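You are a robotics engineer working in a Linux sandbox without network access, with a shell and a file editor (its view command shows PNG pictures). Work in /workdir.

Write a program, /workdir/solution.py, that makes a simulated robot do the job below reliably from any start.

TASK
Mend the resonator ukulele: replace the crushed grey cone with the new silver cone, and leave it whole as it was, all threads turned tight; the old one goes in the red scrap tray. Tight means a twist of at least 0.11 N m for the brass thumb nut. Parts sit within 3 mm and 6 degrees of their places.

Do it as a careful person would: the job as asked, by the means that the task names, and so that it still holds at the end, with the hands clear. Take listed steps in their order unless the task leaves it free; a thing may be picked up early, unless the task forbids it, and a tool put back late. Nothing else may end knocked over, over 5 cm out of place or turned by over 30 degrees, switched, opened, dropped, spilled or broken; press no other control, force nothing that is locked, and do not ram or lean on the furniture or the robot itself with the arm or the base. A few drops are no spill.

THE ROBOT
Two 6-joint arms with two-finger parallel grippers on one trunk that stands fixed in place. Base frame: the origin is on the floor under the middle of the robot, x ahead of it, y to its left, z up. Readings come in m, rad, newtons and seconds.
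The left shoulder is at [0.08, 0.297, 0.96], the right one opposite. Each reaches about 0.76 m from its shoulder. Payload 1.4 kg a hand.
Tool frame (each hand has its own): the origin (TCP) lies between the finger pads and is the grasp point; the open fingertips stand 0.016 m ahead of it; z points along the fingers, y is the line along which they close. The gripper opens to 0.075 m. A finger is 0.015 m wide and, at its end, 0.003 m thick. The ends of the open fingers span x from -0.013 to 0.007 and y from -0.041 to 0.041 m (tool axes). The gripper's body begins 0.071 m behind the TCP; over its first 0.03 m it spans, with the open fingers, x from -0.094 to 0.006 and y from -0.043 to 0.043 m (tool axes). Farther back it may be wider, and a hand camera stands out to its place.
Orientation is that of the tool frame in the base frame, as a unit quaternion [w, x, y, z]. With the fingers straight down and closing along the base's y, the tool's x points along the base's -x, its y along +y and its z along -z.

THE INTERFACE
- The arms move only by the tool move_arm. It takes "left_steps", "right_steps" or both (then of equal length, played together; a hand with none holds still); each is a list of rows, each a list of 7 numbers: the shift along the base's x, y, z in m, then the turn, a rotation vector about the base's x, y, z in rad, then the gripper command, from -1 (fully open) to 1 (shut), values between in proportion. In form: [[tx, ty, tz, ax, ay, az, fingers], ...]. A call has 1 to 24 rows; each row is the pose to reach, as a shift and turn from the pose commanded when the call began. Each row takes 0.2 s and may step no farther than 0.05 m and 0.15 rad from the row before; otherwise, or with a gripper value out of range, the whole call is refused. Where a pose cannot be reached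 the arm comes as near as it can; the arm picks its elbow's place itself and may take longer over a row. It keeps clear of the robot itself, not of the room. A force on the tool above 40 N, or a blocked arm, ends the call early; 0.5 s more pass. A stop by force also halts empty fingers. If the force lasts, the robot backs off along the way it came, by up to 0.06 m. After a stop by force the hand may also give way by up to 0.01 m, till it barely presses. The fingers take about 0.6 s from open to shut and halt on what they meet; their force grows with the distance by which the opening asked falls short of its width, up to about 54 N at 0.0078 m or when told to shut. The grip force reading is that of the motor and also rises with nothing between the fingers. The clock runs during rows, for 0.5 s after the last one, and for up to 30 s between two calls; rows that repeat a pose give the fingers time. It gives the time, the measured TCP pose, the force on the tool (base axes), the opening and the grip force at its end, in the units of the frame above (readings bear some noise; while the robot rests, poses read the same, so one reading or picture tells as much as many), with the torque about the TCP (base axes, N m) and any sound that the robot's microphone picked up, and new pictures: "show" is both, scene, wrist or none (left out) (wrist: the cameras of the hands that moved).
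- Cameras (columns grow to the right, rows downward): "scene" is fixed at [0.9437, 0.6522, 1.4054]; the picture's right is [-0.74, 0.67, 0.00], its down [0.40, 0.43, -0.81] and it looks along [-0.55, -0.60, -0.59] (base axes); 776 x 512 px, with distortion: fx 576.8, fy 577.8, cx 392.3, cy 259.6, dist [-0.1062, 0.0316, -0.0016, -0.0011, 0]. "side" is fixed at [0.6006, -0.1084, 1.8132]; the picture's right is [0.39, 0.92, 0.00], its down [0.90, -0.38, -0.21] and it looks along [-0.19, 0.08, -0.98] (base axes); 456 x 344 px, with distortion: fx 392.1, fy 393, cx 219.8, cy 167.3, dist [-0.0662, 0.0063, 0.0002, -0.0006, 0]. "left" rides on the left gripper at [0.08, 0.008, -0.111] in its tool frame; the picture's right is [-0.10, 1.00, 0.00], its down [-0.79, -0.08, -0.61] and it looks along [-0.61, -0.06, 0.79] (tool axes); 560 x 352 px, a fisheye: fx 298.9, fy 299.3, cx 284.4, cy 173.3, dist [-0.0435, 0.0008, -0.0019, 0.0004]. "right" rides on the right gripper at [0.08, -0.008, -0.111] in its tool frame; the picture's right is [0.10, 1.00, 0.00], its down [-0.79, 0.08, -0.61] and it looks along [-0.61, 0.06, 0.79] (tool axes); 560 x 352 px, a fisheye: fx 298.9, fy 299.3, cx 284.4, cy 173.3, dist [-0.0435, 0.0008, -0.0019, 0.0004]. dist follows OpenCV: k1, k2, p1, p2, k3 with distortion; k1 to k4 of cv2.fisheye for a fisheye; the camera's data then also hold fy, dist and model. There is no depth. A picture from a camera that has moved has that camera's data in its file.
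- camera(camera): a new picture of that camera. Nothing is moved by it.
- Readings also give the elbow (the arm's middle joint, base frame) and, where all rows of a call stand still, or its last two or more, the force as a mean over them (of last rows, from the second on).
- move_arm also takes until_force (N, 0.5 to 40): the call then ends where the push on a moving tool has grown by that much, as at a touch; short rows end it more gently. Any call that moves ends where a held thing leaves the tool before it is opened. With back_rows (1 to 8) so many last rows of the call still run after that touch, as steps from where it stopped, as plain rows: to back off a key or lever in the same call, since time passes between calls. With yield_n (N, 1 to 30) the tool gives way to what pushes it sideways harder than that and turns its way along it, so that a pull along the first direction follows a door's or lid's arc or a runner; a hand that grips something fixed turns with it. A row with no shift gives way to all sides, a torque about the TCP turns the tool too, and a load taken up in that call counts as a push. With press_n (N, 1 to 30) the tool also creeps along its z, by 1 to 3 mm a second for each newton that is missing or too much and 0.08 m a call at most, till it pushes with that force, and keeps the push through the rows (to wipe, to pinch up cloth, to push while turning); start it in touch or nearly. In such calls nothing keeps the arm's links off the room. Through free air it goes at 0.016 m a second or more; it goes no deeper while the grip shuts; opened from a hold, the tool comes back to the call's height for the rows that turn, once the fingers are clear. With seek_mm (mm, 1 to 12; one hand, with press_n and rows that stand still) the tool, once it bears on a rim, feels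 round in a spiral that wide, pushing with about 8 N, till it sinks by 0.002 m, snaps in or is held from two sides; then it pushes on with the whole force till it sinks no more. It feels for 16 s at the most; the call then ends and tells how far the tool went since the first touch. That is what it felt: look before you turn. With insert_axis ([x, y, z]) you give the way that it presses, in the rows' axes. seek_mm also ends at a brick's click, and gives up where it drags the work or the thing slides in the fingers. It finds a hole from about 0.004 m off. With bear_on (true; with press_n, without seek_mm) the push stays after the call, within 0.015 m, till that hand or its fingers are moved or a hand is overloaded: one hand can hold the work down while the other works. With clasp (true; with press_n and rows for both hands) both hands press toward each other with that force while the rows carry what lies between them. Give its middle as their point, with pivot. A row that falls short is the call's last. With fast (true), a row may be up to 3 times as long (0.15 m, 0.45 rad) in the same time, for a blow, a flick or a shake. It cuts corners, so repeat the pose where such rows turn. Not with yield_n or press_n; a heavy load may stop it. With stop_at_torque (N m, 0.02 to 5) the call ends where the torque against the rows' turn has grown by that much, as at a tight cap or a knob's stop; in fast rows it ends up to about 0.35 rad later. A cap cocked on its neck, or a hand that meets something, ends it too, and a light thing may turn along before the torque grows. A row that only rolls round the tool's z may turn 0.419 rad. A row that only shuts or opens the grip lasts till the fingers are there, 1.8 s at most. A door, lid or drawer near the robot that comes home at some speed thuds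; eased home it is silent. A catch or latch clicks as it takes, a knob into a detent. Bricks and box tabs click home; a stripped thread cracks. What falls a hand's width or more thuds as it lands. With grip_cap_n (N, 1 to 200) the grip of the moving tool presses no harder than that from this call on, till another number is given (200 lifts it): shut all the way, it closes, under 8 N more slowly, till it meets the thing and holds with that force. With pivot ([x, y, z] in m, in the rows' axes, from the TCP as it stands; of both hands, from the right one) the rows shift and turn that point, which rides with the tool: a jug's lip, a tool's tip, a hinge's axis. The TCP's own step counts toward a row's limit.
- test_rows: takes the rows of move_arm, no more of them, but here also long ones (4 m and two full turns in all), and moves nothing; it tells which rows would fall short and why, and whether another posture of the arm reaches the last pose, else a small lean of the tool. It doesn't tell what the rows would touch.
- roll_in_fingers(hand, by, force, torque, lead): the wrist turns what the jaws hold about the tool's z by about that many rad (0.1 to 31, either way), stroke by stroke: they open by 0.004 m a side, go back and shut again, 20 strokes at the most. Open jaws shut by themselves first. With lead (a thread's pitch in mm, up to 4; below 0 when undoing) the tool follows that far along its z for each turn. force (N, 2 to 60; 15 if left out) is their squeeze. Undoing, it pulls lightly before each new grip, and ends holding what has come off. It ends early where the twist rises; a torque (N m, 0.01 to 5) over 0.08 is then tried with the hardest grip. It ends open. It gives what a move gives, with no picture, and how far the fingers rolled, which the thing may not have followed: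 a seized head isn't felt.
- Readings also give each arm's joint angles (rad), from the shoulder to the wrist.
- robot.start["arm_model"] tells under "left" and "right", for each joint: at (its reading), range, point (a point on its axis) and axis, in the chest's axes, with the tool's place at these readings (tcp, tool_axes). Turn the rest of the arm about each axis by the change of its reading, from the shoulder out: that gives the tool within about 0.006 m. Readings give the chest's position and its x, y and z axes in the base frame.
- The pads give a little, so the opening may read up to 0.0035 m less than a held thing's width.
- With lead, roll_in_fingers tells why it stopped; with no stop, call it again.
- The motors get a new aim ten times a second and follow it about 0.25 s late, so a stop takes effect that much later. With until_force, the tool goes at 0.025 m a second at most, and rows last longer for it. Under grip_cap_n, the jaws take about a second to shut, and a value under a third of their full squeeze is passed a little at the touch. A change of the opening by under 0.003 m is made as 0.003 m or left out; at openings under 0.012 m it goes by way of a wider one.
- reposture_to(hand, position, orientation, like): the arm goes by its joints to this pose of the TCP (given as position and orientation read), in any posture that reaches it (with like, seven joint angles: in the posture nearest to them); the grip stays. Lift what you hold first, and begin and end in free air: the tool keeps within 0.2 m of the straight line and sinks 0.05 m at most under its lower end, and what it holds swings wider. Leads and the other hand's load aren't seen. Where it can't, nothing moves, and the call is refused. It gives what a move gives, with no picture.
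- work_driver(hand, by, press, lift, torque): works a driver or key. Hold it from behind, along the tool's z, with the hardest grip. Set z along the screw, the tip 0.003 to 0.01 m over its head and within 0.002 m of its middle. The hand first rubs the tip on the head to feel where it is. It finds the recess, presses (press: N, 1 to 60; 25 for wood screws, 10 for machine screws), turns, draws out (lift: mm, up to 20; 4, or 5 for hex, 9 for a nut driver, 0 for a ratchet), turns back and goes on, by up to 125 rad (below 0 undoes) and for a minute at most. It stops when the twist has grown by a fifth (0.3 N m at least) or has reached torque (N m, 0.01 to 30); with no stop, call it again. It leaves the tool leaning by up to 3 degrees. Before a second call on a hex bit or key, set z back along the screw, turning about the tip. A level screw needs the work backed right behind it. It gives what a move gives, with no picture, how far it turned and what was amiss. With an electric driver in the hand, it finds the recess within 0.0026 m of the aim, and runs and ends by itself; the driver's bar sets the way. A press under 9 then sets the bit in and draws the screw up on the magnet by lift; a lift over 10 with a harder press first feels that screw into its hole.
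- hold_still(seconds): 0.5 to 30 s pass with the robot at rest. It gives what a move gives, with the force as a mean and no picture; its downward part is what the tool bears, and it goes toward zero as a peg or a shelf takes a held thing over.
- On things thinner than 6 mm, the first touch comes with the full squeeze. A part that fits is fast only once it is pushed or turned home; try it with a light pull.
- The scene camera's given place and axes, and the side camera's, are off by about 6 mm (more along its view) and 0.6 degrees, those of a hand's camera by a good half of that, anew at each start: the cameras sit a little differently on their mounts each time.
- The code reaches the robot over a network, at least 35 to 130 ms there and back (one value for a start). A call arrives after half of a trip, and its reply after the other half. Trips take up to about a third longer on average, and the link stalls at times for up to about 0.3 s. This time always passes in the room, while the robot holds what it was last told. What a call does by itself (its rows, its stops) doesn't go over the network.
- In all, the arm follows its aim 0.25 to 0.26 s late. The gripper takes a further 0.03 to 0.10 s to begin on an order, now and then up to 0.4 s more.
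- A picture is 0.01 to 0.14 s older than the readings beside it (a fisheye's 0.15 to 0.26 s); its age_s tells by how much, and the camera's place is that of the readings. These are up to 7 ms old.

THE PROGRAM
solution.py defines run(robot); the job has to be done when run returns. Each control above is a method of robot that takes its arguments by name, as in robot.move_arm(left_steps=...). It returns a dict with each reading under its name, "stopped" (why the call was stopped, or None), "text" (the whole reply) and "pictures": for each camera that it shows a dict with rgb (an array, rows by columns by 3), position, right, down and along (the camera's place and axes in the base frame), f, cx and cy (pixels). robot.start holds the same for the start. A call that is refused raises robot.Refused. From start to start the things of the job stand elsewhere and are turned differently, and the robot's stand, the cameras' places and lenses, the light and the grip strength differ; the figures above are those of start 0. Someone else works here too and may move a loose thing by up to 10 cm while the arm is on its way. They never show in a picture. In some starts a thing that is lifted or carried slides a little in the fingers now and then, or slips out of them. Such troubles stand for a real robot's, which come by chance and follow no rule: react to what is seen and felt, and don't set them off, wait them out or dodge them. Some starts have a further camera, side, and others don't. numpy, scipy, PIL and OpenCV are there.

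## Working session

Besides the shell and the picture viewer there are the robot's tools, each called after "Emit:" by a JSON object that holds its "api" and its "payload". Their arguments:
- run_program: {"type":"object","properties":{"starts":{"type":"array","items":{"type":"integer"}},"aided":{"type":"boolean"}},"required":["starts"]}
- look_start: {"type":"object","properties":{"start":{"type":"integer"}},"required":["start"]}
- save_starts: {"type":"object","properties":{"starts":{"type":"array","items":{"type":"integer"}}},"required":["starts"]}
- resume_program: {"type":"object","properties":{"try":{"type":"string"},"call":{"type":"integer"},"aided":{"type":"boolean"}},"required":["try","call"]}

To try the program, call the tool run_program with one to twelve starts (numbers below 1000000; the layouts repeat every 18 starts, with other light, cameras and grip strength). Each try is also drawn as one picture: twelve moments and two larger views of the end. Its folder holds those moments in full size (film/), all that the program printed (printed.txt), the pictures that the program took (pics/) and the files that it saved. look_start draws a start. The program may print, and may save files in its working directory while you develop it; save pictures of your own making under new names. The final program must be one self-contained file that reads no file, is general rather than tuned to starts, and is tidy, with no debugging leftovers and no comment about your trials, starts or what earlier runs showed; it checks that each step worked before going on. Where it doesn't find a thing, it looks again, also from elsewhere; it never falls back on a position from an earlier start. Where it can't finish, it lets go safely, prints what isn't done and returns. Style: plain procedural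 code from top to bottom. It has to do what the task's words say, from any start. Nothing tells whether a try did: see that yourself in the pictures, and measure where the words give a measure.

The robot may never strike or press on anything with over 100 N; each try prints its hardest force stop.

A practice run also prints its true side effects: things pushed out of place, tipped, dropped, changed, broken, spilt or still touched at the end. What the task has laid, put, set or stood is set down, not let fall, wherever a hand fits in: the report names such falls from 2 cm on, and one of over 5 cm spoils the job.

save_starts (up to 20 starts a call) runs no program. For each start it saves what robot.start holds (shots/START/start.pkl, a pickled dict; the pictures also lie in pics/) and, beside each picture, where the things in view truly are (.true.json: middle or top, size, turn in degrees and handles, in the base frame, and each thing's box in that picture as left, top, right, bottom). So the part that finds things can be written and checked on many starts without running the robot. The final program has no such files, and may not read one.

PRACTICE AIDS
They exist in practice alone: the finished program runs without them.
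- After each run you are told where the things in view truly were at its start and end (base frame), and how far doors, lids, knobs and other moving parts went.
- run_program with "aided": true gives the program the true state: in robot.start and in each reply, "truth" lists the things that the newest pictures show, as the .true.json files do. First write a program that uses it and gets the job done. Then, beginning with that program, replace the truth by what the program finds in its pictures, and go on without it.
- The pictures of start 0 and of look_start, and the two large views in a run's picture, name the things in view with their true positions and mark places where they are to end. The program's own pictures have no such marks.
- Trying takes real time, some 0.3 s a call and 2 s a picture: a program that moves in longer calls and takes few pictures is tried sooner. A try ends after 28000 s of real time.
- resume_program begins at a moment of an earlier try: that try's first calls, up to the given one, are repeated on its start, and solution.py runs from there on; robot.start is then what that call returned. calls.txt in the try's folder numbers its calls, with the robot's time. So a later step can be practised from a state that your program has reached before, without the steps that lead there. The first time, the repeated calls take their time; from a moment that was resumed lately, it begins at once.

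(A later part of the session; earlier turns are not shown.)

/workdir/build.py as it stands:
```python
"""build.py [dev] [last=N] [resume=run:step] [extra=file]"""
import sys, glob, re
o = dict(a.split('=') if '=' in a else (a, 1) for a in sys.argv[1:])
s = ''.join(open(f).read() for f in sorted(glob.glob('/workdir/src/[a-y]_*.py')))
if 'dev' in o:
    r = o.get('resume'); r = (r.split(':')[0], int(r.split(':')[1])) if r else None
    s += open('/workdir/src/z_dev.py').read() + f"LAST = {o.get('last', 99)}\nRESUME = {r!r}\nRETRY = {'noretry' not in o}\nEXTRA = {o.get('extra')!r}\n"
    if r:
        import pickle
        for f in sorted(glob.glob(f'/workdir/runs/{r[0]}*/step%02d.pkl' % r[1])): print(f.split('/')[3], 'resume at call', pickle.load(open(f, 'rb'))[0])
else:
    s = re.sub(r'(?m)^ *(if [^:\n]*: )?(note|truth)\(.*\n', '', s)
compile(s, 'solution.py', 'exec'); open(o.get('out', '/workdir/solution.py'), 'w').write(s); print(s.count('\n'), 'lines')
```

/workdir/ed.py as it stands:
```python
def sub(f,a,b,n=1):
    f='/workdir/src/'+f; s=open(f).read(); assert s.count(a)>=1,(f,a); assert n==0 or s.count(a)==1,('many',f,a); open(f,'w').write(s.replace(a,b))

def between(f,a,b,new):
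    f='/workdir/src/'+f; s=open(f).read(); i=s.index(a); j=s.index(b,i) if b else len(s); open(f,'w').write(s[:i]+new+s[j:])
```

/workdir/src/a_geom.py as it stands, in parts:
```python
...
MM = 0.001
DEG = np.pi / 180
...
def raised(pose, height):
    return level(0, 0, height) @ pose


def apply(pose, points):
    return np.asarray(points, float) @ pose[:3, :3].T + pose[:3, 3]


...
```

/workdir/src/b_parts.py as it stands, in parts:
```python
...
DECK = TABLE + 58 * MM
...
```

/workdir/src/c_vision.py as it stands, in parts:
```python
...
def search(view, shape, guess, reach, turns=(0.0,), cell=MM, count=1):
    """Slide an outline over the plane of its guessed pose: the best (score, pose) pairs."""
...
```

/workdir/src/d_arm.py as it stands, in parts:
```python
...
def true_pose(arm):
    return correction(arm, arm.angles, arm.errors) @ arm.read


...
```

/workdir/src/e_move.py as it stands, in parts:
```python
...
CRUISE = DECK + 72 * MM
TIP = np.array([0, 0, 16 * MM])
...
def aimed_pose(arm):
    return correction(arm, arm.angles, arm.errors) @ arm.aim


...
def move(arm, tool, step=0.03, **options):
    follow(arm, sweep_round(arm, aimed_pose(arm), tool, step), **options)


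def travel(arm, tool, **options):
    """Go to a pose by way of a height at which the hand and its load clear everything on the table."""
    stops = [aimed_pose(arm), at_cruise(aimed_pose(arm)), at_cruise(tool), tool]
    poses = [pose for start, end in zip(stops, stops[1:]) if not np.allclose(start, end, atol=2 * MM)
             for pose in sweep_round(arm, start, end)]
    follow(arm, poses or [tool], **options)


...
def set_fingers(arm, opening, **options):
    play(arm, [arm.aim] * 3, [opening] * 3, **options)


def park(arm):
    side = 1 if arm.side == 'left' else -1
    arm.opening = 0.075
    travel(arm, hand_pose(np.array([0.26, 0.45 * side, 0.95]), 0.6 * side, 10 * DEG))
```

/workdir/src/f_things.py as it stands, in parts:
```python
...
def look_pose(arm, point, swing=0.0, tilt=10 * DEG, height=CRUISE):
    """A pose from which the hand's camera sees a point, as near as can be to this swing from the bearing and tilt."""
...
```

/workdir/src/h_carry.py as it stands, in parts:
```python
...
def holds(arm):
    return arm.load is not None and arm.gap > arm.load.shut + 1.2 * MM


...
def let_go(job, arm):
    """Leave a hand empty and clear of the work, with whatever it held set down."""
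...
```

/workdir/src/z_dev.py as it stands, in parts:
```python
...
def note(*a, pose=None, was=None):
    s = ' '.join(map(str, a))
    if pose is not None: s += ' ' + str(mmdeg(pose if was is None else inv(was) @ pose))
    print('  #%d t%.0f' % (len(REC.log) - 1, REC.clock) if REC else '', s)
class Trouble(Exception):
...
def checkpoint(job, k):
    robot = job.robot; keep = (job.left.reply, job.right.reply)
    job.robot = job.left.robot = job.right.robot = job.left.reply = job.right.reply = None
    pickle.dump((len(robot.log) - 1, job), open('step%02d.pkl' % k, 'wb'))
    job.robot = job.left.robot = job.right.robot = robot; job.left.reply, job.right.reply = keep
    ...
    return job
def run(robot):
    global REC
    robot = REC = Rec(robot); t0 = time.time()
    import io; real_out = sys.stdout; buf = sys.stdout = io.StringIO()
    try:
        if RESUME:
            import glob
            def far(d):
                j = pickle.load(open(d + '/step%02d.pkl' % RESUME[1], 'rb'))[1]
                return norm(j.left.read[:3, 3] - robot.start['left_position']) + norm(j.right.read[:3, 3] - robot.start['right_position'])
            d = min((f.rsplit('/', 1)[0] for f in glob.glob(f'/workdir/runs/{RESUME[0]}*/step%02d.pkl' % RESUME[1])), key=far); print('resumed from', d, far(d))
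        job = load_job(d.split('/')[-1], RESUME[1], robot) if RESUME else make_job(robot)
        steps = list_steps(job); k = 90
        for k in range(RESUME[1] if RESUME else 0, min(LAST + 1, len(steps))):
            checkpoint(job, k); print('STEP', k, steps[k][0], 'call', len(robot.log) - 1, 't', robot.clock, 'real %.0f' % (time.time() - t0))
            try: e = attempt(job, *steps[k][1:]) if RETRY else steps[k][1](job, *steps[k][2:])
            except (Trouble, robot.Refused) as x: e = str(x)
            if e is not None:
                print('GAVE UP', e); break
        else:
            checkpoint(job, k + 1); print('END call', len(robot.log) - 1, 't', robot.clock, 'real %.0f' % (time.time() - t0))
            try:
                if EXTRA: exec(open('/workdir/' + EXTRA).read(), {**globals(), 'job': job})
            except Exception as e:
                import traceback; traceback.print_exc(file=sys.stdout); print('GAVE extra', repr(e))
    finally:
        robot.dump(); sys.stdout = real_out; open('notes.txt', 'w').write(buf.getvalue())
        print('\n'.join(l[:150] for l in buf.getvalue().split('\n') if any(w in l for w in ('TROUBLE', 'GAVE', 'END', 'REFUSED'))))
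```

```bash
cd /workdir; cat > slides.py <<'EOF'
import sys,re,glob,numpy as np
for d in sorted(glob.glob(f'/workdir/runs/{sys.argv[1]}_start*'),key=lambda d:int(d.split('start')[-1])):
    try: t=open(d+'/notes.txt').read()
    except Exception: continue
    first=False
    for l in t.split('\n'):
        if ' shut ' in l: first=True
        m=re.search(r'(held|sight) (\D+?) ([\d.]+) \d+ \[(.*)\]',l)
        if m:
            v=np.array(m[4].split(),float)
            if m[1]=='held':
                if (np.abs(v[:3]).max()>(3.5 if first else 1.8) or np.abs(v[3:]).max()>(5 if first else 3)) or float(m[3])<0.5: print(d.split('start')[-1],'*' if first else ' ',l[:100])
                first=False
            elif np.abs(v[:2]).max()>22 and float(m[3])>0.45: print(d.split('start')[-1],' ',l[:100])
EOF
python3 slides.py 035; echo; python3 slides.py 033
```

```text
19 *   #154 t464 held crushed cone 0.38 42 [ 0.1  0.1  0.9  0.1 -0.2 -0. ]
19     #232 t609 held thumb nut 1.0 44 [-0.3 -3.3 -3.9  1.9 -0.1 -0. ]
19     #312 t842 held thumb nut 1.0 44 [-0.2 -3.6 -3.9  0.3  0.   0. ]
22 *   #143 t418 held crushed cone 0.49 45 [-0.2 -0.8  1.5 -0.3  0.2 -0. ]
22     #223 t563 held thumb nut 0.98 43 [-0.3 -3.3 -4.   1.  -0.  -0. ]
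22     #298 t760 held thumb nut 0.98 43 [-0.2 -3.7 -3.9  0.6  0.   0. ]
25     #97 t285 held thumb nut 0.73 32 [ 0.3 -0.   0.  -4.3  0.1 -0. ]
25     #236 t568 held thumb nut 0.95 42 [-0.2 -3.3 -3.9  1.8 -0.  -0. ]
25     #345 t847 held thumb nut 0.93 41 [-0.1 -2.7 -4.   1.  -0.  -0. ]
27     #227 t559 held thumb nut 0.95 42 [-0.3 -3.  -4.   1.2 -0.1 -0. ]
28     #210 t524 held thumb nut 0.95 42 [-0.3 -3.2 -4.   2.1  0.   0. ]
30     #139 t410 sight tray 0.93 86 [33.2 -8.3 -2.  -0.   0.5  0.5]
30     #172 t468 sight body 0.56 23 [-23.8 -14.9  -0.2  -0.1   0.2  -4. ]
30     #173 t470 sight body 1.0 109 [-25.2 -24.4  -1.9   0.2  -0.2  -0.6]
31 *   #157 t438 held crushed cone 0.32 36 [ 0.  -1.1  0.1 -0.1  0.2 -0. ]
31     #158 t442 held crushed cone 0.43 48 [-0.  -1.2  0.3 -0.5  0.2 -0. ]
31     #234 t571 held thumb nut 0.93 41 [-0.4 -3.4 -3.2 -0.5  0.  -0. ]
31     #320 t803 held thumb nut 1.0 44 [-0.1 -3.9 -3.9 -0.2 -0.1  0. ]
33     #76 t244 held thumb nut 0.75 33 [ 0.2  0.5  1.1 -3.1  0.  -0. ]
33     #139 t407 sight tray 0.87 74 [23.2  7.8 -3.4  0.   0.6  1.8]
33     #223 t551 held thumb nut 0.91 40 [-0.3 -3.7 -3.9  1.6 -0.  -0. ]
34     #97 t279 held thumb nut 0.95 42 [ 0.4 -0.1 -0.  -3.3  0.  -0. ]
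34     #351 t876 held thumb nut 0.98 43 [-0.1 -3.7 -3.9  0.9  0.   0. ]
1014     #184 t603 sight body 0.72 72 [108.1 -85.6  -0.2  -0.1  -0.4  92.4]
1014     #233 t797 sight body 0.69 69 [108.4 -85.8  -0.2   0.1  -0.3  92.6]
2009     #220 t523 held thumb nut 1.0 44 [-0.2 -3.1 -3.9  1.  -0.1 -0. ]
2009     #295 t720 held thumb nut 0.95 42 [-0.3 -2.9 -4.   1.8 -0.1 -0. ]

0 *   #156 t443 held crushed cone 0.32 36 [ 0.9  0.2 -0.7  1.2 -0.6 -0. ]
0     #157 t448 held crushed cone 0.47 53 [ 0.3 -1.3 -0.3 -0.6 -0.3  0. ]
0     #212 t559 held cover plate 0.93 369 [-0.1  0.3 -3.8  0.7  0.2 -0.1]
0     #229 t589 held thumb nut 0.93 41 [-0.3 -3.1 -4.   1.8 -0.1 -0. ]
0     #303 t797 held thumb nut 0.89 39 [-0.4 -5.8 -3.5  1.3 -0.  -0. ]
0     #343 t895 held thumb nut 0.93 41 [-0.1 -3.9 -3.9  1.2 -0.1 -0. ]
2     #208 t525 held thumb nut 0.95 42 [-0.3 -3.3 -4.   1.2 -0.1 -0. ]
3 *   #127 t399 held thumb nut 0.89 39 [-0.2 -1.5 -3.9  1.1  0.  -0. ]
3     #235 t601 held thumb nut 0.93 41 [-0.5 -4.1 -3.9  1.4 -0.1 -0. ]
5     #308 t826 held thumb nut 1.0 44 [-0.2 -2.8 -4.   1.6  0.1  0. ]
6     #188 t498 held new cone 0.76 91 [ 1.   1.1 -0.2  3.5 -0.8 -0. ]
8     #285 t709 held thumb nut 0.98 43 [-0.2 -3.3 -3.9  1.5 -0.1 -0. ]
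9 *   #149 t426 held crushed cone 0.49 46 [-0.1 -0.6  0.3  0.1 -0.2 -0. ]
11     #21 t77 sight new cone 0.77 111 [ -3.1 -29.4  -0.2   0.5  -0.1  -0. ]
11     #235 t553 held thumb nut 0.95 42 [-0.2 -3.  -4.   1.  -0.  -0. ]
11     #312 t757 held thumb nut 1.0 44 [-0.2 -3.  -4.   1.7 -0.  -0. ]
14     #225 t576 held thumb nut 0.98 43 [-0.1 -3.1 -4.   1.7 -0.  -0. ]
14     #318 t826 held thumb nut 0.98 43 [-0.  -3.6 -4.   0.7  0.   0. ]
17     #111 t378 held thumb nut 0.98 43 [-0.5 -4.1 -3.9 -0.6  0.  -0. ]
```

```bash
cd /workdir; cat dv.py; python3 - <<'EOF'
import pickle
log=pickle.load(open('/workdir/runs/035_start1014/log.pkl','rb'))
for t in log[136][2]['truth']:
    if 'plate' in t['name'] or 'nut' in t['name']: print(t)
print(log[114][2]['text'][:900])
print(log[114][1])
EOF
cat pp.py
```

```text
import glob as _g
for _f in sorted(_g.glob('/workdir/src/[a-z]_*.py')): exec(compile(open(_f).read(),_f,'exec'))
import json
np.set_printoptions(precision=3)
def save(name,rgb): cv2.imwrite(name,np.ascontiguousarray(np.uint8(np.clip(rgb,0,255))[...,::-1]))
def fake(start): return SimpleNamespace(start=start)
def show(view,shape=None,pose=None,sc=2,im=None,col=(255,0,255),rad=0.8):
    if im is None: im=cv2.resize(view.lens['rgb'],None,fx=sc,fy=sc,interpolation=cv2.INTER_CUBIC)
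    if shape is not None:
        for u in project(view,apply(pose,shape[:,:3])): cv2.circle(im,tuple(int(v) for v in np.round(((u+0.5)*sc-0.5)*16)),int(rad*16),col,-1,cv2.LINE_AA,4)
    return im
def grid(ims,cols):
    H=max(m.shape[0] for m in ims); W=max(m.shape[1] for m in ims); o=np.zeros(((len(ims)+cols-1)//cols*H,cols*W,3),np.uint8)
    for k,m in enumerate(ims): o[k//cols*H:k//cols*H+m.shape[0],k%cols*W:k%cols*W+m.shape[1]]=m
    return o
def truth_of(i):
    T={}
    for f in sorted(_g.glob(f'/workdir/shots/{i}/pics/*.true.json')):
        for t in json.load(open(f))['things']: T[t['name']]=t
    return T
def view_at(job,log,c,side='left',**k):
    arm=getattr(job,side); take_reading(arm,log[c][2]); return hand_view(arm,**k)
{'name': 'silver cover plate', 'centre': [0.434, 0.129, 0.822], 'size': [0.189, 0.189, 0.03], 'yaw': -64.0, 'tilt': 11, 'foot_top_z': [0.782, 0.862], 'handles': [[0.436, 0.131, 0.835]]}
{'name': 'brass thumb nut', 'centre': [0.375, 0.238, 0.744], 'size': [0.016, 0.016, 0.009], 'yaw': 172.0, 'tilt': 0, 'foot_top_z': [0.74, 0.749]}
{'name': 'brass thumb nut', 'centre': [0.265, 0.1, 0.744], 'size': [0.016, 0.016, 0.009], 'yaw': -176.0, 'tilt': 0, 'foot_top_z': [0.74, 0.749]}
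{'name': 'brass thumb nut', 'centre': [0.37, 0.339, 0.744], 'size': [0.016, 0.016, 0.009], 'yaw': -101.0, 'tilt': 0, 'foot_top_z': [0.74, 0.749]}
{'name': 'brass baseplate', 'centre': [0.744, -0.037, 0.747], 'size': [0.129, 0.057, 0.014], 'yaw': -45.0, 'tilt': 0, 'foot_top_z': [0.74, 0.754]}
clock: 350.8
left_position: [0.4637, 0.182, 0.8849]
left_orientation: [0.084, -0.125, 0.988, 0.029]
left_ft_force: [0.1, 0.1, 0.4]
left_moment: [0.02, 0.0, 0.01]
left_finger_gap: 0.0118
left_finger_force: 0.1
left_joint angles: [0.279, 0.641, 0.0, 1.339, 1.03, 1.691, 0.524]
left_elbow: [0.231, 0.251, 1.1719]
right_position: [0.2604, -0.4507, 0.9535]
right_orientation: [0.083, 0.294, 0.952, -0.026]
right_ft_force: [-0.2, -0.4, -0.6]
right_moment: [0.01, 0.0, 0.03]
right_finger_gap: 0.0751
right_finger_force: 0.1
right_joint angles: [-0.642, -0.07, 0.0, 1.981, 1.056, 1.564, -0.042]
right_elbow: [0.0609, -0.301, 1.2232]
left joints allow a turn about the tool's z of: [2.618, -1.571]
chest position: [-0.0, 0.0001, 0.96]
chest axes: [[1.0, 0.0, 0.0], [0.0, 1.0, 0.0], [0.0, 0.0, 1.0]]
stopped in row 4 (left hand): the held thing left the tool; the commanded pose is now the measured one
{'left_steps': [[-0.00015540962857663043, 0.00015770847522582343, 0.027325625104021256, 0.00011020976862764351, -0.00016570933059015542, 0.000171280710007878, 0.6799999999999999], [0.02297249382011507, 0.027644824436527757, 0.027268878220574666, -4.921024933954921e-05, 0.004075859416233076, -0.08982639584439547, 0.6799999999999999], [0.04387786515372066, 0.057622104942346444, 0.02721701369887164, -0.0005227288854934417, 0.008157282318879005, -0.1798903604273309, 0.6799999999999999], [0.062296126402458574, 0.08990655375690738, 0.027168507392861474, -0.0012916568771096015, 0.012040372862294039, -0.2700304194320534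, 0.6799999999999999], [0.07797877975691914, 0.1242881946060707, 0.02712223107454259, -0.0023345215910011577, 0.01568926729819425, -0.3602536453472406, 0.6799999999999999], [0.09069535109192978, 0.16053090009484844, 0.02707695587166825, -0.003628840351873946, 0.019071856963240073, -0.4505650631643747, 0.6799999999999999], [0.10023607770123943, 0.19837389427775776, 0.027031353298594185, -0.005151911972338365, 0.022158837533655683, -0.5409679085949327, 0.6799999999999999], [0.10042070629547617, 0.19837003929191654, -0.00618597144475086, -0.005155598810863335, 0.02217963963831892, -0.540967900708914, 0.6799999999999999], [0.1005527262783148, 0.1983674116132364, -0.03944809364046087, -0.005164670973987408, 0.022214639936911782, -0.5409678523673476, 0.6799999999999999], [0.1005527262783148, 0.1983674116132364, -0.03944809364046087, -0.005164670973987408, 0.022214639936911782, -0.5409678523673476, 0.6799999999999999], [0.1005527262783148, 0.1983674116132364, -0.03944809364046087, -0.005164670973987408, 0.022214639936911782, -0.5409678523673476, 0.6799999999999999]], 'show': 'wrist'}
from dv import *
ims=[]
for a in sys.argv[1:]:
    run,cs=a.split(':'); log=load_log(run)
    for c in map(int,cs.split(',')):
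        for n,p in log[c][2].get('pictures',{}).items():
            im=p['rgb'].copy()
            if im.shape[1]>560: im=cv2.resize(im,(534,352),interpolation=cv2.INTER_AREA)
            cv2.putText(im,f'{run} {c}',(5,20),0,0.6,(255,0,255),1); ims.append(im)
save('v/a.png',grid(ims,3))
```

```bash
cd /workdir; python3 - <<'EOF'
from ed import *
sub('z_dev.py', "def run(robot):\n", '''DROP = {}
_play = play
def play(arm, reads, openings, **options):
    if DROP.get('rows') is not None and holds(arm) and 'fast' not in options:
        up = [i for i, r in enumerate(reads) if r[2, 3] - (arm.read[2, 3] - true_pose(arm)[2, 3]) > arm.came_from[2, 3] + 8 * MM or DROP.get('up')]
        up = [i for i in up if not np.allclose(reads[i], ([arm.aim] + list(reads))[i])]
        if up: DROP['up'] = True
        if DROP['rows'] < len(up):
            n = up[DROP['rows']]; DROP.clear(); wide = arm.load.width + 5 * MM; options.pop('show', None)
            rr = (list(reads) + [reads[-1]] * 2)[:n + 2][:24]
            _play(arm, rr, list(openings[:n]) + [wide] * (len(rr) - n), **options)
            _play(arm, [arm.aim] * 3, [arm.load.shut] * 3)
            note('DROPPED', arm.load.name, pose=true_pose(arm) @ arm.held)
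            raise Trouble('dropped')
        DROP['rows'] -= len(up)
    _play(arm, reads, openings, **options)
def run(robot):
''')
EOF
cat > x4.py <<'EOF'
arm = job.left
rng = np.random.default_rng(int(sum(job.robot.start['left_joint angles']) * 1e6 + job.robot.start['pictures']['left']['f'] * 1e4) % 2**31)
def snap(part):
    arm.load = None; set_fingers(arm, 0.075); p = apply(true_pose(arm), TIP); p[2] = DECK - 0.02; c = []
    move(arm, raised(aimed_pose(arm), max(0, CRUISE + 0.03 - apply(aimed_pose(arm), TIP)[2])))
    for sw in (0, -70, 70):
        try: travel(arm, look_pose(arm, p, sw * DEG, 10 * DEG, CRUISE + 0.03), look=True); c.append(len(job.robot.log) - 1)
        except Trouble: pass
    key = {'thumb nut': 'thumb nut', 'cover plate': 'cover plate', 'bridge': 'bridge', 'crushed cone': 'crushed', 'new cone': 'new silver'}[part.name]
    ts = [t for k in c for t in job.robot.log[k][2]['truth'] if key in t['name']]
    t = min(ts, key=lambda t: norm(np.array(t['centre'][:2]) - p[:2]) + (abs(t['centre'][2] - 0.805) < 0.001 and t['tilt'] == 0 and t['yaw'] == yaw0)) if ts else None
    note('SNAP', part.name, c, 'from', p.round(3).tolist(), t and (t['centre'], t['tilt'], t['foot_top_z']), 'r', t and round(1e3 * norm(np.array(t['centre'][:2]) - job.body.pose[:2, 3])))
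    checkpoint(job, 50 + len([1 for f in __import__('os').listdir('.') if f.startswith('step5')]))
    part.pose = None
yaw0 = next(t['yaw'] for n, kw, r in job.robot.log[::-1] for t in r.get('truth', []) if 'ukulele' in t['name'])
def dropping(part, lo, hi, step, *a):
    DROP.clear(); DROP['rows'] = int(rng.integers(lo, hi)); note('plan', part.name, DROP)
    try: step(job, *a)
    except Trouble as e:
        if str(e) == 'dropped':
            global arm
            arm = job.left if job.left.load else job.right
            snap(part); park(job.right); arm = job.left
        else: let_go(job, job.left); let_go(job, job.right)
    DROP.clear()
for nut in job.nuts: dropping(nut, 0, 8, take_off, nut)
dropping(job.plate, 90, 91, take_off, job.plate)
dropping(job.bridge, 0, 8, take_off, job.bridge)
dropping(job.old_cone, 2, 20, scrap_old_cone)
dropping(job.new_cone, 3, 12, put_back, job.new_cone)
if job.plate.pose is not None and not job.plate.seated: dropping(job.plate, 3, 12, put_back, job.plate)
EOF
python3 build.py dev last=0 noretry extra=x4.py
```

```text
1609 lines
```

Emit:
{"api": "run_program", "payload": {"starts": [0,2,3,5,6,8,9,11,14,17], "aided": true}}

```text
start 0: the program ran to its end; ended at 553 s after 218 calls; force stops 0; side effects: ru biscuit on the floor; picture: runs/036_start0/film.png
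truly, at the start (base frame, m): teal resonator ukulele body middle [0.509, 0.166, 0.774], turned -92.0 degrees; new silver cone middle [0.528, 0.403, 0.758], turned -91.0 degrees; round wooden bridge middle [0.51, 0.203, 0.813], turned -92.0 degrees; silver cover plate middle [0.51, 0.203, 0.813], turned -92.0 degrees; brass thumb nut middle [0.513, 0.288, 0.805], turned -92.0 degrees; brass thumb nut middle [0.573, 0.146, 0.805], turned -92.0 degrees; brass thumb nut middle [0.443, 0.151, 0.805], turned -92.0 degrees; crushed grey cone middle [0.51, 0.203, 0.792], turned -92.0 degrees; scrap top [0.479, -0.241, 0.744], turned -90.0 degrees; red scrap tray middle [0.479, -0.241, 0.754], turned -90.0 degrees
truly, at the end (base frame, m): teal resonator ukulele body middle [0.51, 0.166, 0.774], turned -92.0 degrees; new silver cone middle [0.52, 0.397, 0.758], turned -91.0 degrees; round wooden bridge middle [-0.094, 0.264, 0.02], turned 37.0 degrees; silver cover plate middle [0.373, 0.001, 0.755], turned -124.0 degrees; brass thumb nut middle [0.438, 0.312, 0.744], turned -170.0 degrees; brass thumb nut middle [0.592, 0.118, 0.747], turned 12.0 degrees; brass thumb nut middle [0.417, 0.129, 0.744], turned -160.0 degrees; crushed grey cone middle [0.512, 0.204, 0.792], turned -92.0 degrees; scrap top [0.479, -0.241, 0.744], turned -90.0 degrees; red scrap tray middle [0.479, -0.241, 0.754], turned -90.0 degrees; brass baseplate middle [0.65, -0.152, 0.747], turned -90.0 degrees; wound coil middle [0.735, -0.142, 0.746], turned -90.0 degrees; steel pole piece middle [0.634, -0.441, 0.759], turned -90.0 degrees; steel pole piece middle [0.634, -0.475, 0.759], turned -90.0 degrees; steel pole piece middle [0.634, -0.509, 0.759], turned -90.0 degrees; steel pole piece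 middle [0.634, -0.543, 0.759], turned -90.0 degrees
END call 22 t 83.1 real 206

start 2: the program ran to its end; ended at 509 s after 196 calls; force stops 0; side effects: ru old cone was dropped, not set down; picture: runs/036_start2/film.png
truly, at the start (base frame, m): teal resonator ukulele body middle [0.372, 0.068, 0.774], turned -92.0 degrees; new silver cone middle [0.311, 0.325, 0.758], turned -91.0 degrees; round wooden bridge middle [0.374, 0.106, 0.813], turned -92.0 degrees; silver cover plate middle [0.374, 0.106, 0.813], turned -92.0 degrees; brass thumb nut middle [0.377, 0.19, 0.805], turned -92.0 degrees; brass thumb nut middle [0.436, 0.048, 0.805], turned -92.0 degrees; brass thumb nut middle [0.306, 0.054, 0.805], turned -92.0 degrees; crushed grey cone middle [0.374, 0.106, 0.792], turned -92.0 degrees; scrap top [0.323, -0.22, 0.744], turned -94.0 degrees; red scrap tray middle [0.323, -0.22, 0.754], turned -94.0 degrees; brass baseplate middle [0.5, -0.202, 0.747], turned -90.0 degrees; wound coil middle [0.585, -0.193, 0.746], turned -90.0 degrees; polishing cloth middle [0.544, 0.43, 0.76], its own corners [[0.553, 0.39, 0.741], [0.618, 0.45, 0.741], [0.566, 0.371, 0.765], [0.422, 0.464, 0.741]], 22% lying open
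truly, at the end (base frame, m): teal resonator ukulele body middle [0.372, 0.068, 0.774], turned -92.0 degrees; new silver cone middle [0.343, 0.279, 0.764], turned -102.0 degrees; round wooden bridge middle [0.393, -0.156, 0.752], turned -140.0 degrees; silver cover plate middle [0.481, 0.209, 0.789], turned -92.0 degrees; brass thumb nut middle [0.382, 0.244, 0.744], turned 163.0 degrees; brass thumb nut middle [0.544, 0.151, 0.779], turned 81.0 degrees; brass thumb nut middle [0.394, 0.43, 0.747], turned -65.0 degrees; crushed grey cone middle [0.314, -0.213, 0.762], turned -124.0 degrees; scrap top [0.323, -0.22, 0.744], turned -94.0 degrees; steel pole piece middle [0.484, -0.491, 0.759], turned -90.0 degrees; steel pole piece middle [0.484, -0.525, 0.759], turned -90.0 degrees; steel pole piece middle [0.484, -0.559, 0.759], turned -90.0 degrees; red scrap tray middle [0.323, -0.22, 0.754], turned -94.0 degrees; steel pole piece middle [0.484, -0.593, 0.759], turned -90.0 degrees; steel pole piece middle [0.52, -0.491, 0.759], turned -90.0 degrees; pole block middle [0.502, -0.543, 0.747], turned -90.0 degrees
END call 22 t 82.8 real 220

start 3: the program ran to its end; ended at 532 s after 202 calls; force stops 0; side effects: none; picture: runs/036_start3/film.png
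truly, at the start (base frame, m): teal resonator ukulele body middle [0.456, 0.108, 0.774], turned -81.0 degrees; new silver cone middle [0.311, 0.375, 0.758], turned -96.0 degrees; round wooden bridge middle [0.45, 0.145, 0.813], turned -81.0 degrees; silver cover plate middle [0.45, 0.145, 0.813], turned -81.0 degrees; brass thumb nut middle [0.437, 0.229, 0.805], turned -81.0 degrees; brass thumb nut middle [0.523, 0.101, 0.805], turned -81.0 degrees; brass thumb nut middle [0.394, 0.082, 0.805], turned -81.0 degrees; crushed grey cone middle [0.45, 0.145, 0.792], turned -81.0 degrees; scrap top [0.32, -0.267, 0.744], turned -82.0 degrees; red scrap tray middle [0.32, -0.267, 0.754], turned -82.0 degrees; brass baseplate middle [0.5, -0.202, 0.747], turned -90.0 degrees; polishing cloth middle [0.544, 0.43, 0.76], its own corners [[0.553, 0.39, 0.741], [0.618, 0.45, 0.741], [0.565, 0.371, 0.765], [0.422, 0.464, 0.741]], 22% lying open; wound coil middle [0.585, -0.192, 0.746], turned -90.0 degrees
truly, at the end (base frame, m): teal resonator ukulele body middle [0.448, 0.111, 0.774], turned -82.0 degrees; new silver cone middle [0.308, 0.376, 0.758], turned -96.0 degrees; round wooden bridge middle [0.382, 0.132, 0.793], turned -143.0 degrees; silver cover plate middle [0.581, 0.292, 0.755], turned -90.0 degrees; brass thumb nut middle [0.58, 0.377, 0.747], turned -68.0 degrees; brass thumb nut middle [0.635, 0.235, 0.75], turned -90.0 degrees; brass thumb nut middle [0.517, 0.24, 0.747], turned 71.0 degrees; crushed grey cone middle [0.442, 0.147, 0.792], turned -82.0 degrees; scrap top [0.32, -0.267, 0.744], turned -82.0 degrees; polishing cloth middle [0.543, 0.429, 0.759], its own corners [[0.553, 0.39, 0.741], [0.618, 0.45, 0.741], [0.567, 0.37, 0.756], [0.423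, 0.463, 0.742]], 22% lying open; wax tin middle [0.74, 0.393, 0.76], turned -90.0 degrees; red scrap tray middle [0.32, -0.267, 0.754], turned -82.0 degrees; steel pole piece middle [0.484, -0.491, 0.759], turned -90.0 degrees; steel pole piece middle [0.484, -0.525, 0.759], turned -90.0 degrees; steel pole piece middle [0.484, -0.559, 0.759], turned -90.0 degrees; white spray cap middle [0.74, 0.478, 0.759], turned -90.0 degrees
END call 22 t 82.7 real 218

start 5: the program ran to its end; ended at 496 s after 174 calls; force stops 0; side effects: none; picture: runs/036_start5/film.png
truly, at the start (base frame, m): teal resonator ukulele body middle [0.48, 0.099, 0.774], turned -120.0 degrees; new silver cone middle [0.49, 0.363, 0.759], turned -90.0 degrees; round wooden bridge middle [0.499, 0.131, 0.813], turned -120.0 degrees; silver cover plate middle [0.499, 0.131, 0.813], turned -120.0 degrees; brass thumb nut middle [0.541, 0.205, 0.805], turned -120.0 degrees; brass thumb nut middle [0.527, 0.051, 0.805], turned -120.0 degrees; brass thumb nut middle [0.415, 0.117, 0.805], turned -120.0 degrees; crushed grey cone middle [0.499, 0.131, 0.792], turned -120.0 degrees; scrap top [0.44, -0.285, 0.744], turned -87.0 degrees; red scrap tray middle [0.44, -0.285, 0.754], turned -87.0 degrees; polishing cloth middle [0.644, 0.43, 0.76], its own corners [[0.653, 0.39, 0.741], [0.718, 0.45, 0.741], [0.666, 0.371, 0.765], [0.522, 0.464, 0.741]], 22% lying open; brass baseplate middle [0.6, -0.202, 0.747], turned -90.0 degrees
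truly, at the end (base frame, m): teal resonator ukulele body middle [0.48, 0.098, 0.774], turned -120.0 degrees; new silver cone middle [0.49, 0.363, 0.759], turned -90.0 degrees; round wooden bridge middle [0.499, 0.132, 0.813], turned -107.0 degrees; silver cover plate middle [0.342, 0.259, 0.755], turned -98.0 degrees; brass thumb nut middle [0.37, 0.339, 0.747], turned -33.0 degrees; brass thumb nut middle [0.399, 0.197, 0.747], turned 155.0 degrees; brass thumb nut middle [0.27, 0.214, 0.747], turned -73.0 degrees; crushed grey cone middle [0.5, 0.132, 0.792], turned -120.0 degrees; scrap top [0.44, -0.285, 0.744], turned -87.0 degrees; red scrap tray middle [0.44, -0.285, 0.754], turned -87.0 degrees; steel pole piece middle [0.584, -0.491, 0.759], turned -90.0 degrees; steel pole piece middle [0.584, -0.525, 0.759], turned -90.0 degrees; steel pole piece middle [0.584, -0.559, 0.759], turned -90.0 degrees; steel pole piece middle [0.62, -0.491, 0.759], turned -90.0 degrees; pole block middle [0.602, -0.543, 0.747], turned -90.0 degrees; steel pole piece middle [0.62, -0.525, 0.759], turned -90.0 degrees
END call 22 t 84.1 real 219
GAVE extra Trouble('the arm did not get where it was sent')

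start 6: the program ran to its end; ended at 453 s after 160 calls; force stops 0; side effects: none; picture: runs/036_start6/film.png
truly, at the start (base frame, m): teal resonator ukulele body middle [0.422, 0.066, 0.774], turned -60.0 degrees; new silver cone middle [0.267, 0.285, 0.759], turned -45.0 degrees; round wooden bridge middle [0.403, 0.098, 0.813], turned -60.0 degrees; silver cover plate middle [0.403, 0.098, 0.813], turned -60.0 degrees; brass thumb nut middle [0.36, 0.172, 0.805], turned -60.0 degrees; brass thumb nut middle [0.487, 0.084, 0.805], turned -60.0 degrees; brass thumb nut middle [0.375, 0.018, 0.805], turned -60.0 degrees; crushed grey cone middle [0.403, 0.098, 0.792], turned -60.0 degrees; scrap top [0.629, -0.155, 0.744], turned -58.0 degrees; polishing cloth middle [0.329, 0.441, 0.76], its own corners [[0.363, 0.419, 0.741], [0.367, 0.508, 0.741], [0.385, 0.414, 0.765], [0.218, 0.379, 0.741]], 22% lying open; red scrap tray middle [0.629, -0.155, 0.754], turned -58.0 degrees; wax tin middle [0.493, 0.553, 0.76], turned -45.0 degrees; white spray cap middle [0.433, 0.613, 0.759], turned -45.0 degrees
truly, at the end (base frame, m): teal resonator ukulele body middle [0.422, 0.066, 0.774], turned -60.0 degrees; new silver cone middle [0.267, 0.285, 0.759], turned -45.0 degrees; round wooden bridge middle [0.404, 0.1, 0.813], turned -60.0 degrees; silver cover plate middle [0.495, 0.302, 0.755], turned -89.0 degrees; brass thumb nut middle [0.372, 0.234, 0.744], turned -127.0 degrees; brass thumb nut middle [0.566, 0.259, 0.75], turned 125.0 degrees; brass thumb nut middle [0.408, 0.309, 0.747], turned 122.0 degrees; crushed grey cone middle [0.404, 0.1, 0.792], turned -59.0 degrees; scrap top [0.629, -0.155, 0.744], turned -58.0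 degrees; polishing cloth middle [0.329, 0.441, 0.76], its own corners [[0.363, 0.419, 0.741], [0.367, 0.508, 0.741], [0.385, 0.414, 0.765], [0.218, 0.379, 0.741]], 22% lying open; black tone knob middle [0.153, 0.608, 0.756], turned -45.0 degrees; knurled cap nut middle [0.198, 0.651, 0.754], turned -45.0 degrees; white spray cap middle [0.433, 0.613, 0.759], turned -45.0 degrees; knurled cap nut middle [0.24, 0.693, 0.754], turned -45.0 degrees; gold volume knob middle [0.112, 0.649, 0.756], turned -45.0 degrees; wax tin middle [0.493, 0.553, 0.76], turned -45.0 degrees
END call 22 t 84.3 real 236
GAVE extra Trouble('the arm did not get where it was sent')

start 8: the program ran to its end; ended at 467 s after 179 calls; force stops 1, the hardest at 48 N; side effects: none; picture: runs/036_start8/film.png
truly, at the start (base frame, m): teal resonator ukulele body middle [0.455, 0.149, 0.774], turned -126.0 degrees; new silver cone middle [0.34, 0.413, 0.759], turned -90.0 degrees; round wooden bridge middle [0.477, 0.179, 0.813], turned -126.0 degrees; silver cover plate middle [0.477, 0.179, 0.813], turned -126.0 degrees; brass thumb nut middle [0.526, 0.248, 0.805], turned -126.0 degrees; brass thumb nut middle [0.497, 0.097, 0.805], turned -126.0 degrees; brass thumb nut middle [0.392, 0.173, 0.805], turned -126.0 degrees; crushed grey cone middle [0.477, 0.179, 0.792], turned -126.0 degrees; scrap top [0.278, -0.208, 0.744], turned -78.0 degrees; red scrap tray middle [0.278, -0.208, 0.754], turned -78.0 degrees; brass baseplate middle [0.45, -0.152, 0.747], turned -90.0 degrees; wound coil middle [0.535, -0.142, 0.746], turned -90.0 degrees; polishing cloth middle [0.494, 0.48, 0.76], its own corners [[0.503, 0.44, 0.741], [0.568, 0.5, 0.741], [0.515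, 0.421, 0.765], [0.372, 0.514, 0.741]], 22% lying open; wound coil middle [0.593, -0.142, 0.746], turned -90.0 degrees
truly, at the end (base frame, m): teal resonator ukulele body middle [0.454, 0.148, 0.774], turned -126.0 degrees; new silver cone middle [0.369, 0.411, 0.759], turned -89.0 degrees; round wooden bridge middle [0.477, 0.178, 0.813], turned -126.0 degrees; silver cover plate middle [0.288, 0.236, 0.755], turned -124.0 degrees; brass thumb nut middle [0.423, 0.328, 0.747], turned -151.0 degrees; brass thumb nut middle [0.311, 0.156, 0.747], turned 161.0 degrees; brass thumb nut middle [0.343, 0.123, 0.747], turned 88.0 degrees; crushed grey cone middle [0.477, 0.178, 0.792], turned -126.0 degrees; scrap top [0.278, -0.208, 0.744], turned -78.0 degrees; steel pole piece middle [0.434, -0.441, 0.759], turned -90.0 degrees; steel pole piece middle [0.434, -0.475, 0.759], turned -90.0 degrees; steel pole piece middle [0.434, -0.509, 0.759], turned -90.0 degrees; steel pole piece middle [0.434, -0.543, 0.759], turned -90.0 degrees; pole block middle [0.452, -0.492, 0.747], turned -90.0 degrees; steel pole piece middle [0.47, -0.441, 0.759], turned -90.0 degrees; steel pole piece middle [0.47, -0.475, 0.759], turned -90.0 degrees
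END call 22 t 81.2 real 211

start 9: the program ran to its end; ended at 539 s after 210 calls; force stops 0; side effects: none; picture: runs/036_start9/film.png
truly, at the start (base frame, m): teal resonator ukulele body middle [0.482, 0.104, 0.774], turned -54.0 degrees; new silver cone middle [0.423, 0.374, 0.758], turned -82.0 degrees; round wooden bridge middle [0.46, 0.134, 0.813], turned -54.0 degrees; silver cover plate middle [0.46, 0.134, 0.813], turned -54.0 degrees; brass thumb nut middle [0.41, 0.203, 0.805], turned -54.0 degrees; brass thumb nut middle [0.545, 0.129, 0.805], turned -54.0 degrees; brass thumb nut middle [0.44, 0.052, 0.805], turned -54.0 degrees; crushed grey cone middle [0.46, 0.134, 0.792], turned -54.0 degrees; scrap top [0.423, -0.211, 0.744], turned -90.0 degrees; red scrap tray middle [0.423, -0.211, 0.754], turned -90.0 degrees; brass baseplate middle [0.6, -0.202, 0.747], turned -90.0 degrees
truly, at the end (base frame, m): teal resonator ukulele body middle [0.481, 0.105, 0.774], turned -53.0 degrees; new silver cone middle [0.422, 0.322, 0.758], turned -109.0 degrees; round wooden bridge middle [0.446, 0.162, 0.792], turned -69.0 degrees; silver cover plate middle [0.628, 0.249, 0.755], turned -95.0 degrees; brass thumb nut middle [0.388, 0.223, 0.744], turned -22.0 degrees; brass thumb nut middle [0.686, 0.188, 0.747], turned -82.0 degrees; brass thumb nut middle [0.333, -0.101, 0.747], turned 102.0 degrees; crushed grey cone middle [0.47, 0.089, 0.821], turned -58.0 degrees; scrap top [0.423, -0.211, 0.744], turned -90.0 degrees; polishing cloth middle [0.644, 0.43, 0.76], its own corners [[0.653, 0.39, 0.741], [0.718, 0.45, 0.741], [0.665, 0.371, 0.765], [0.522, 0.464, 0.741]], 22% lying open; red scrap tray middle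 [0.423, -0.211, 0.754], turned -90.0 degrees; steel pole piece middle [0.584, -0.491, 0.759], turned -90.0 degrees; steel pole piece middle [0.584, -0.525, 0.759], turned -90.0 degrees; wax tin middle [0.84, 0.393, 0.76], turned -90.0 degrees; steel pole piece middle [0.584, -0.559, 0.759], turned -90.0 degrees; steel pole piece middle [0.584, -0.593, 0.759], turned -90.0 degrees
END call 22 t 84.4 real 211

start 11: the program ran to its end; ended at 488 s after 197 calls; force stops 0; side effects: none; picture: runs/036_start11/film.png
truly, at the start (base frame, m): teal resonator ukulele body middle [0.446, 0.107, 0.774], turned -107.0 degrees; new silver cone middle [0.39, 0.363, 0.759], turned -90.0 degrees; round wooden bridge middle [0.457, 0.143, 0.813], turned -107.0 degrees; silver cover plate middle [0.457, 0.143, 0.813], turned -107.0 degrees; brass thumb nut middle [0.482, 0.224, 0.805], turned -107.0 degrees; brass thumb nut middle [0.503, 0.072, 0.805], turned -107.0 degrees; brass thumb nut middle [0.379, 0.11, 0.805], turned -107.0 degrees; crushed grey cone middle [0.457, 0.143, 0.792], turned -107.0 degrees; scrap top [0.345, -0.211, 0.744], turned -90.0 degrees; red scrap tray middle [0.345, -0.211, 0.754], turned -90.0 degrees; brass baseplate middle [0.5, -0.202, 0.747], turned -90.0 degrees; polishing cloth middle [0.544, 0.43, 0.76], its own corners [[0.553, 0.39, 0.741], [0.618, 0.45, 0.741], [0.566, 0.371, 0.765], [0.422, 0.464, 0.741]], 22% lying open; wound coil middle [0.585, -0.193, 0.746], turned -90.0 degrees
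truly, at the end (base frame, m): teal resonator ukulele body middle [0.446, 0.107, 0.774], turned -107.0 degrees; new silver cone middle [0.414, 0.302, 0.788], turned -128.0 degrees; round wooden bridge middle [0.321, 0.115, 0.754], turned -121.0 degrees; silver cover plate middle [0.641, 0.248, 0.755], turned -95.0 degrees; brass thumb nut middle [0.266, 0.274, 0.747], turned 17.0 degrees; brass thumb nut middle [0.563, -0.139, 0.744], turned -46.0 degrees; brass thumb nut middle [0.337, 0.11, 0.744], turned -54.0 degrees; crushed grey cone middle [0.457, 0.143, 0.792], turned -107.0 degrees; scrap top [0.345, -0.211, 0.744], turned -90.0 degrees; steel pole piece middle [0.484, -0.491, 0.759], turned -90.0 degrees; steel pole piece middle [0.484, -0.525, 0.759], turned -90.0 degrees; steel pole piece middle [0.484, -0.559, 0.759], turned -90.0 degrees; red scrap tray middle [0.345, -0.211, 0.754], turned -90.0 degrees; steel pole piece middle [0.52, -0.491, 0.759], turned -90.0 degrees; pole block middle [0.502, -0.543, 0.747], turned -90.0 degrees; steel pole piece middle [0.484, -0.593, 0.759], turned -90.0 degrees
END call 22 t 82.5 real 215

start 14: the program ran to its end; ended at 565 s after 216 calls; force stops 0; side effects: none; picture: runs/036_start14/film.png
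truly, at the start (base frame, m): teal resonator ukulele body middle [0.479, 0.128, 0.774], turned -91.0 degrees; new silver cone middle [0.49, 0.363, 0.759], turned -90.0 degrees; round wooden bridge middle [0.48, 0.165, 0.813], turned -91.0 degrees; silver cover plate middle [0.48, 0.165, 0.813], turned -91.0 degrees; brass thumb nut middle [0.481, 0.25, 0.805], turned -91.0 degrees; brass thumb nut middle [0.544, 0.11, 0.805], turned -91.0 degrees; brass thumb nut middle [0.414, 0.112, 0.805], turned -91.0 degrees; crushed grey cone middle [0.48, 0.165, 0.792], turned -91.0 degrees; scrap top [0.448, -0.288, 0.744], turned -88.0 degrees; red scrap tray middle [0.448, -0.288, 0.754], turned -88.0 degrees; brass baseplate middle [0.6, -0.202, 0.747], turned -90.0 degrees; polishing cloth middle [0.644, 0.43, 0.76], its own corners [[0.653, 0.39, 0.741], [0.718, 0.45, 0.741], [0.666, 0.371, 0.765], [0.522, 0.464, 0.741]], 22% lying open
truly, at the end (base frame, m): teal resonator ukulele body middle [0.479, 0.128, 0.774], turned -91.0 degrees; new silver cone middle [0.492, 0.21, 0.827], turned -112.0 degrees; round wooden bridge middle [0.43, 0.136, 0.798], turned -73.0 degrees; silver cover plate middle [0.34, -0.043, 0.755], turned -140.0 degrees; brass thumb nut middle [0.406, 0.009, 0.747], turned -60.0 degrees; brass thumb nut middle [0.423, 0.079, 0.802], turned -136.0 degrees; brass thumb nut middle [0.256, -0.029, 0.747], turned -101.0 degrees; crushed grey cone middle [0.48, 0.165, 0.792], turned -85.0 degrees; scrap top [0.448, -0.288, 0.744], turned -88.0 degrees; red scrap tray middle [0.448, -0.288, 0.754], turned -88.0 degrees; brass baseplate middle [0.6, -0.202, 0.747], turned -90.0 degrees; steel pole piece middle [0.584, -0.491, 0.759], turned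 -90.0 degrees; steel pole piece middle [0.584, -0.525, 0.759], turned -90.0 degrees; steel pole piece middle [0.584, -0.559, 0.759], turned -90.0 degrees; wound coil middle [0.685, -0.193, 0.746], turned -90.0 degrees; steel pole piece middle [0.584, -0.593, 0.759], turned -90.0 degrees
END call 22 t 84.1 real 229

start 17: the program ran to its end; ended at 569 s after 206 calls; force stops 0; side effects: ru nut1 on the floor; picture: runs/036_start17/film.png
truly, at the start (base frame, m): teal resonator ukulele body middle [0.406, 0.127, 0.774], turned -19.0 degrees; new silver cone middle [0.231, 0.32, 0.759], turned -45.0 degrees; round wooden bridge middle [0.371, 0.139, 0.813], turned -19.0 degrees; silver cover plate middle [0.371, 0.139, 0.813], turned -19.0 degrees; brass thumb nut middle [0.291, 0.168, 0.805], turned -19.0 degrees; brass thumb nut middle [0.444, 0.182, 0.805], turned -19.0 degrees; brass thumb nut middle [0.401, 0.06, 0.805], turned -19.0 degrees; crushed grey cone middle [0.371, 0.139, 0.792], turned -19.0 degrees; scrap top [0.578, -0.113, 0.744], turned -41.0 degrees; polishing cloth middle [0.293, 0.476, 0.76], its own corners [[0.328, 0.454, 0.741], [0.331, 0.543, 0.741], [0.35, 0.45, 0.765], [0.182, 0.414, 0.741]], 22% lying open; red scrap tray middle [0.578, -0.113, 0.754], turned -41.0 degrees
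truly, at the end (base frame, m): teal resonator ukulele body middle [0.406, 0.127, 0.774], turned -20.0 degrees; new silver cone middle [0.238, 0.281, 0.758], turned -48.0 degrees; round wooden bridge middle [0.534, -0.1, 0.752], turned -51.0 degrees; silver cover plate middle [0.436, 0.28, 0.789], turned 61.0 degrees; brass thumb nut middle [0.339, 0.428, 0.747], turned -70.0 degrees; brass thumb nut middle [0.584, 0.804, 0.007], turned 105.0 degrees; brass thumb nut middle [0.398, 0.013, 0.744], turned -148.0 degrees; crushed grey cone middle [0.523, -0.025, 0.795], turned -33.0 degrees; scrap top [0.578, -0.113, 0.744], turned -41.0 degrees; polishing cloth middle [0.293, 0.475, 0.76], its own corners [[0.328, 0.454, 0.741], [0.331, 0.543, 0.741], [0.351, 0.45, 0.761], [0.184, 0.41, 0.742]], 22% lying open; wax tin middle [0.458, 0.589, 0.76], turned -45.0 degrees; brass baseplate middle [0.709, -0.002, 0.747], turned -45.0 degrees; red scrap tray middle [0.578, -0.113, 0.754], turned -41.0 degrees; wound coil middle [0.762, 0.065, 0.746], turned -45.0 degrees; ukulele neck leaflet middle [0.763, 0.477, 0.873], turned -45.0 degrees; wound coil middle [0.803, 0.106, 0.746], turned -45.0 degrees
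END call 22 t 107.3 real 281
```

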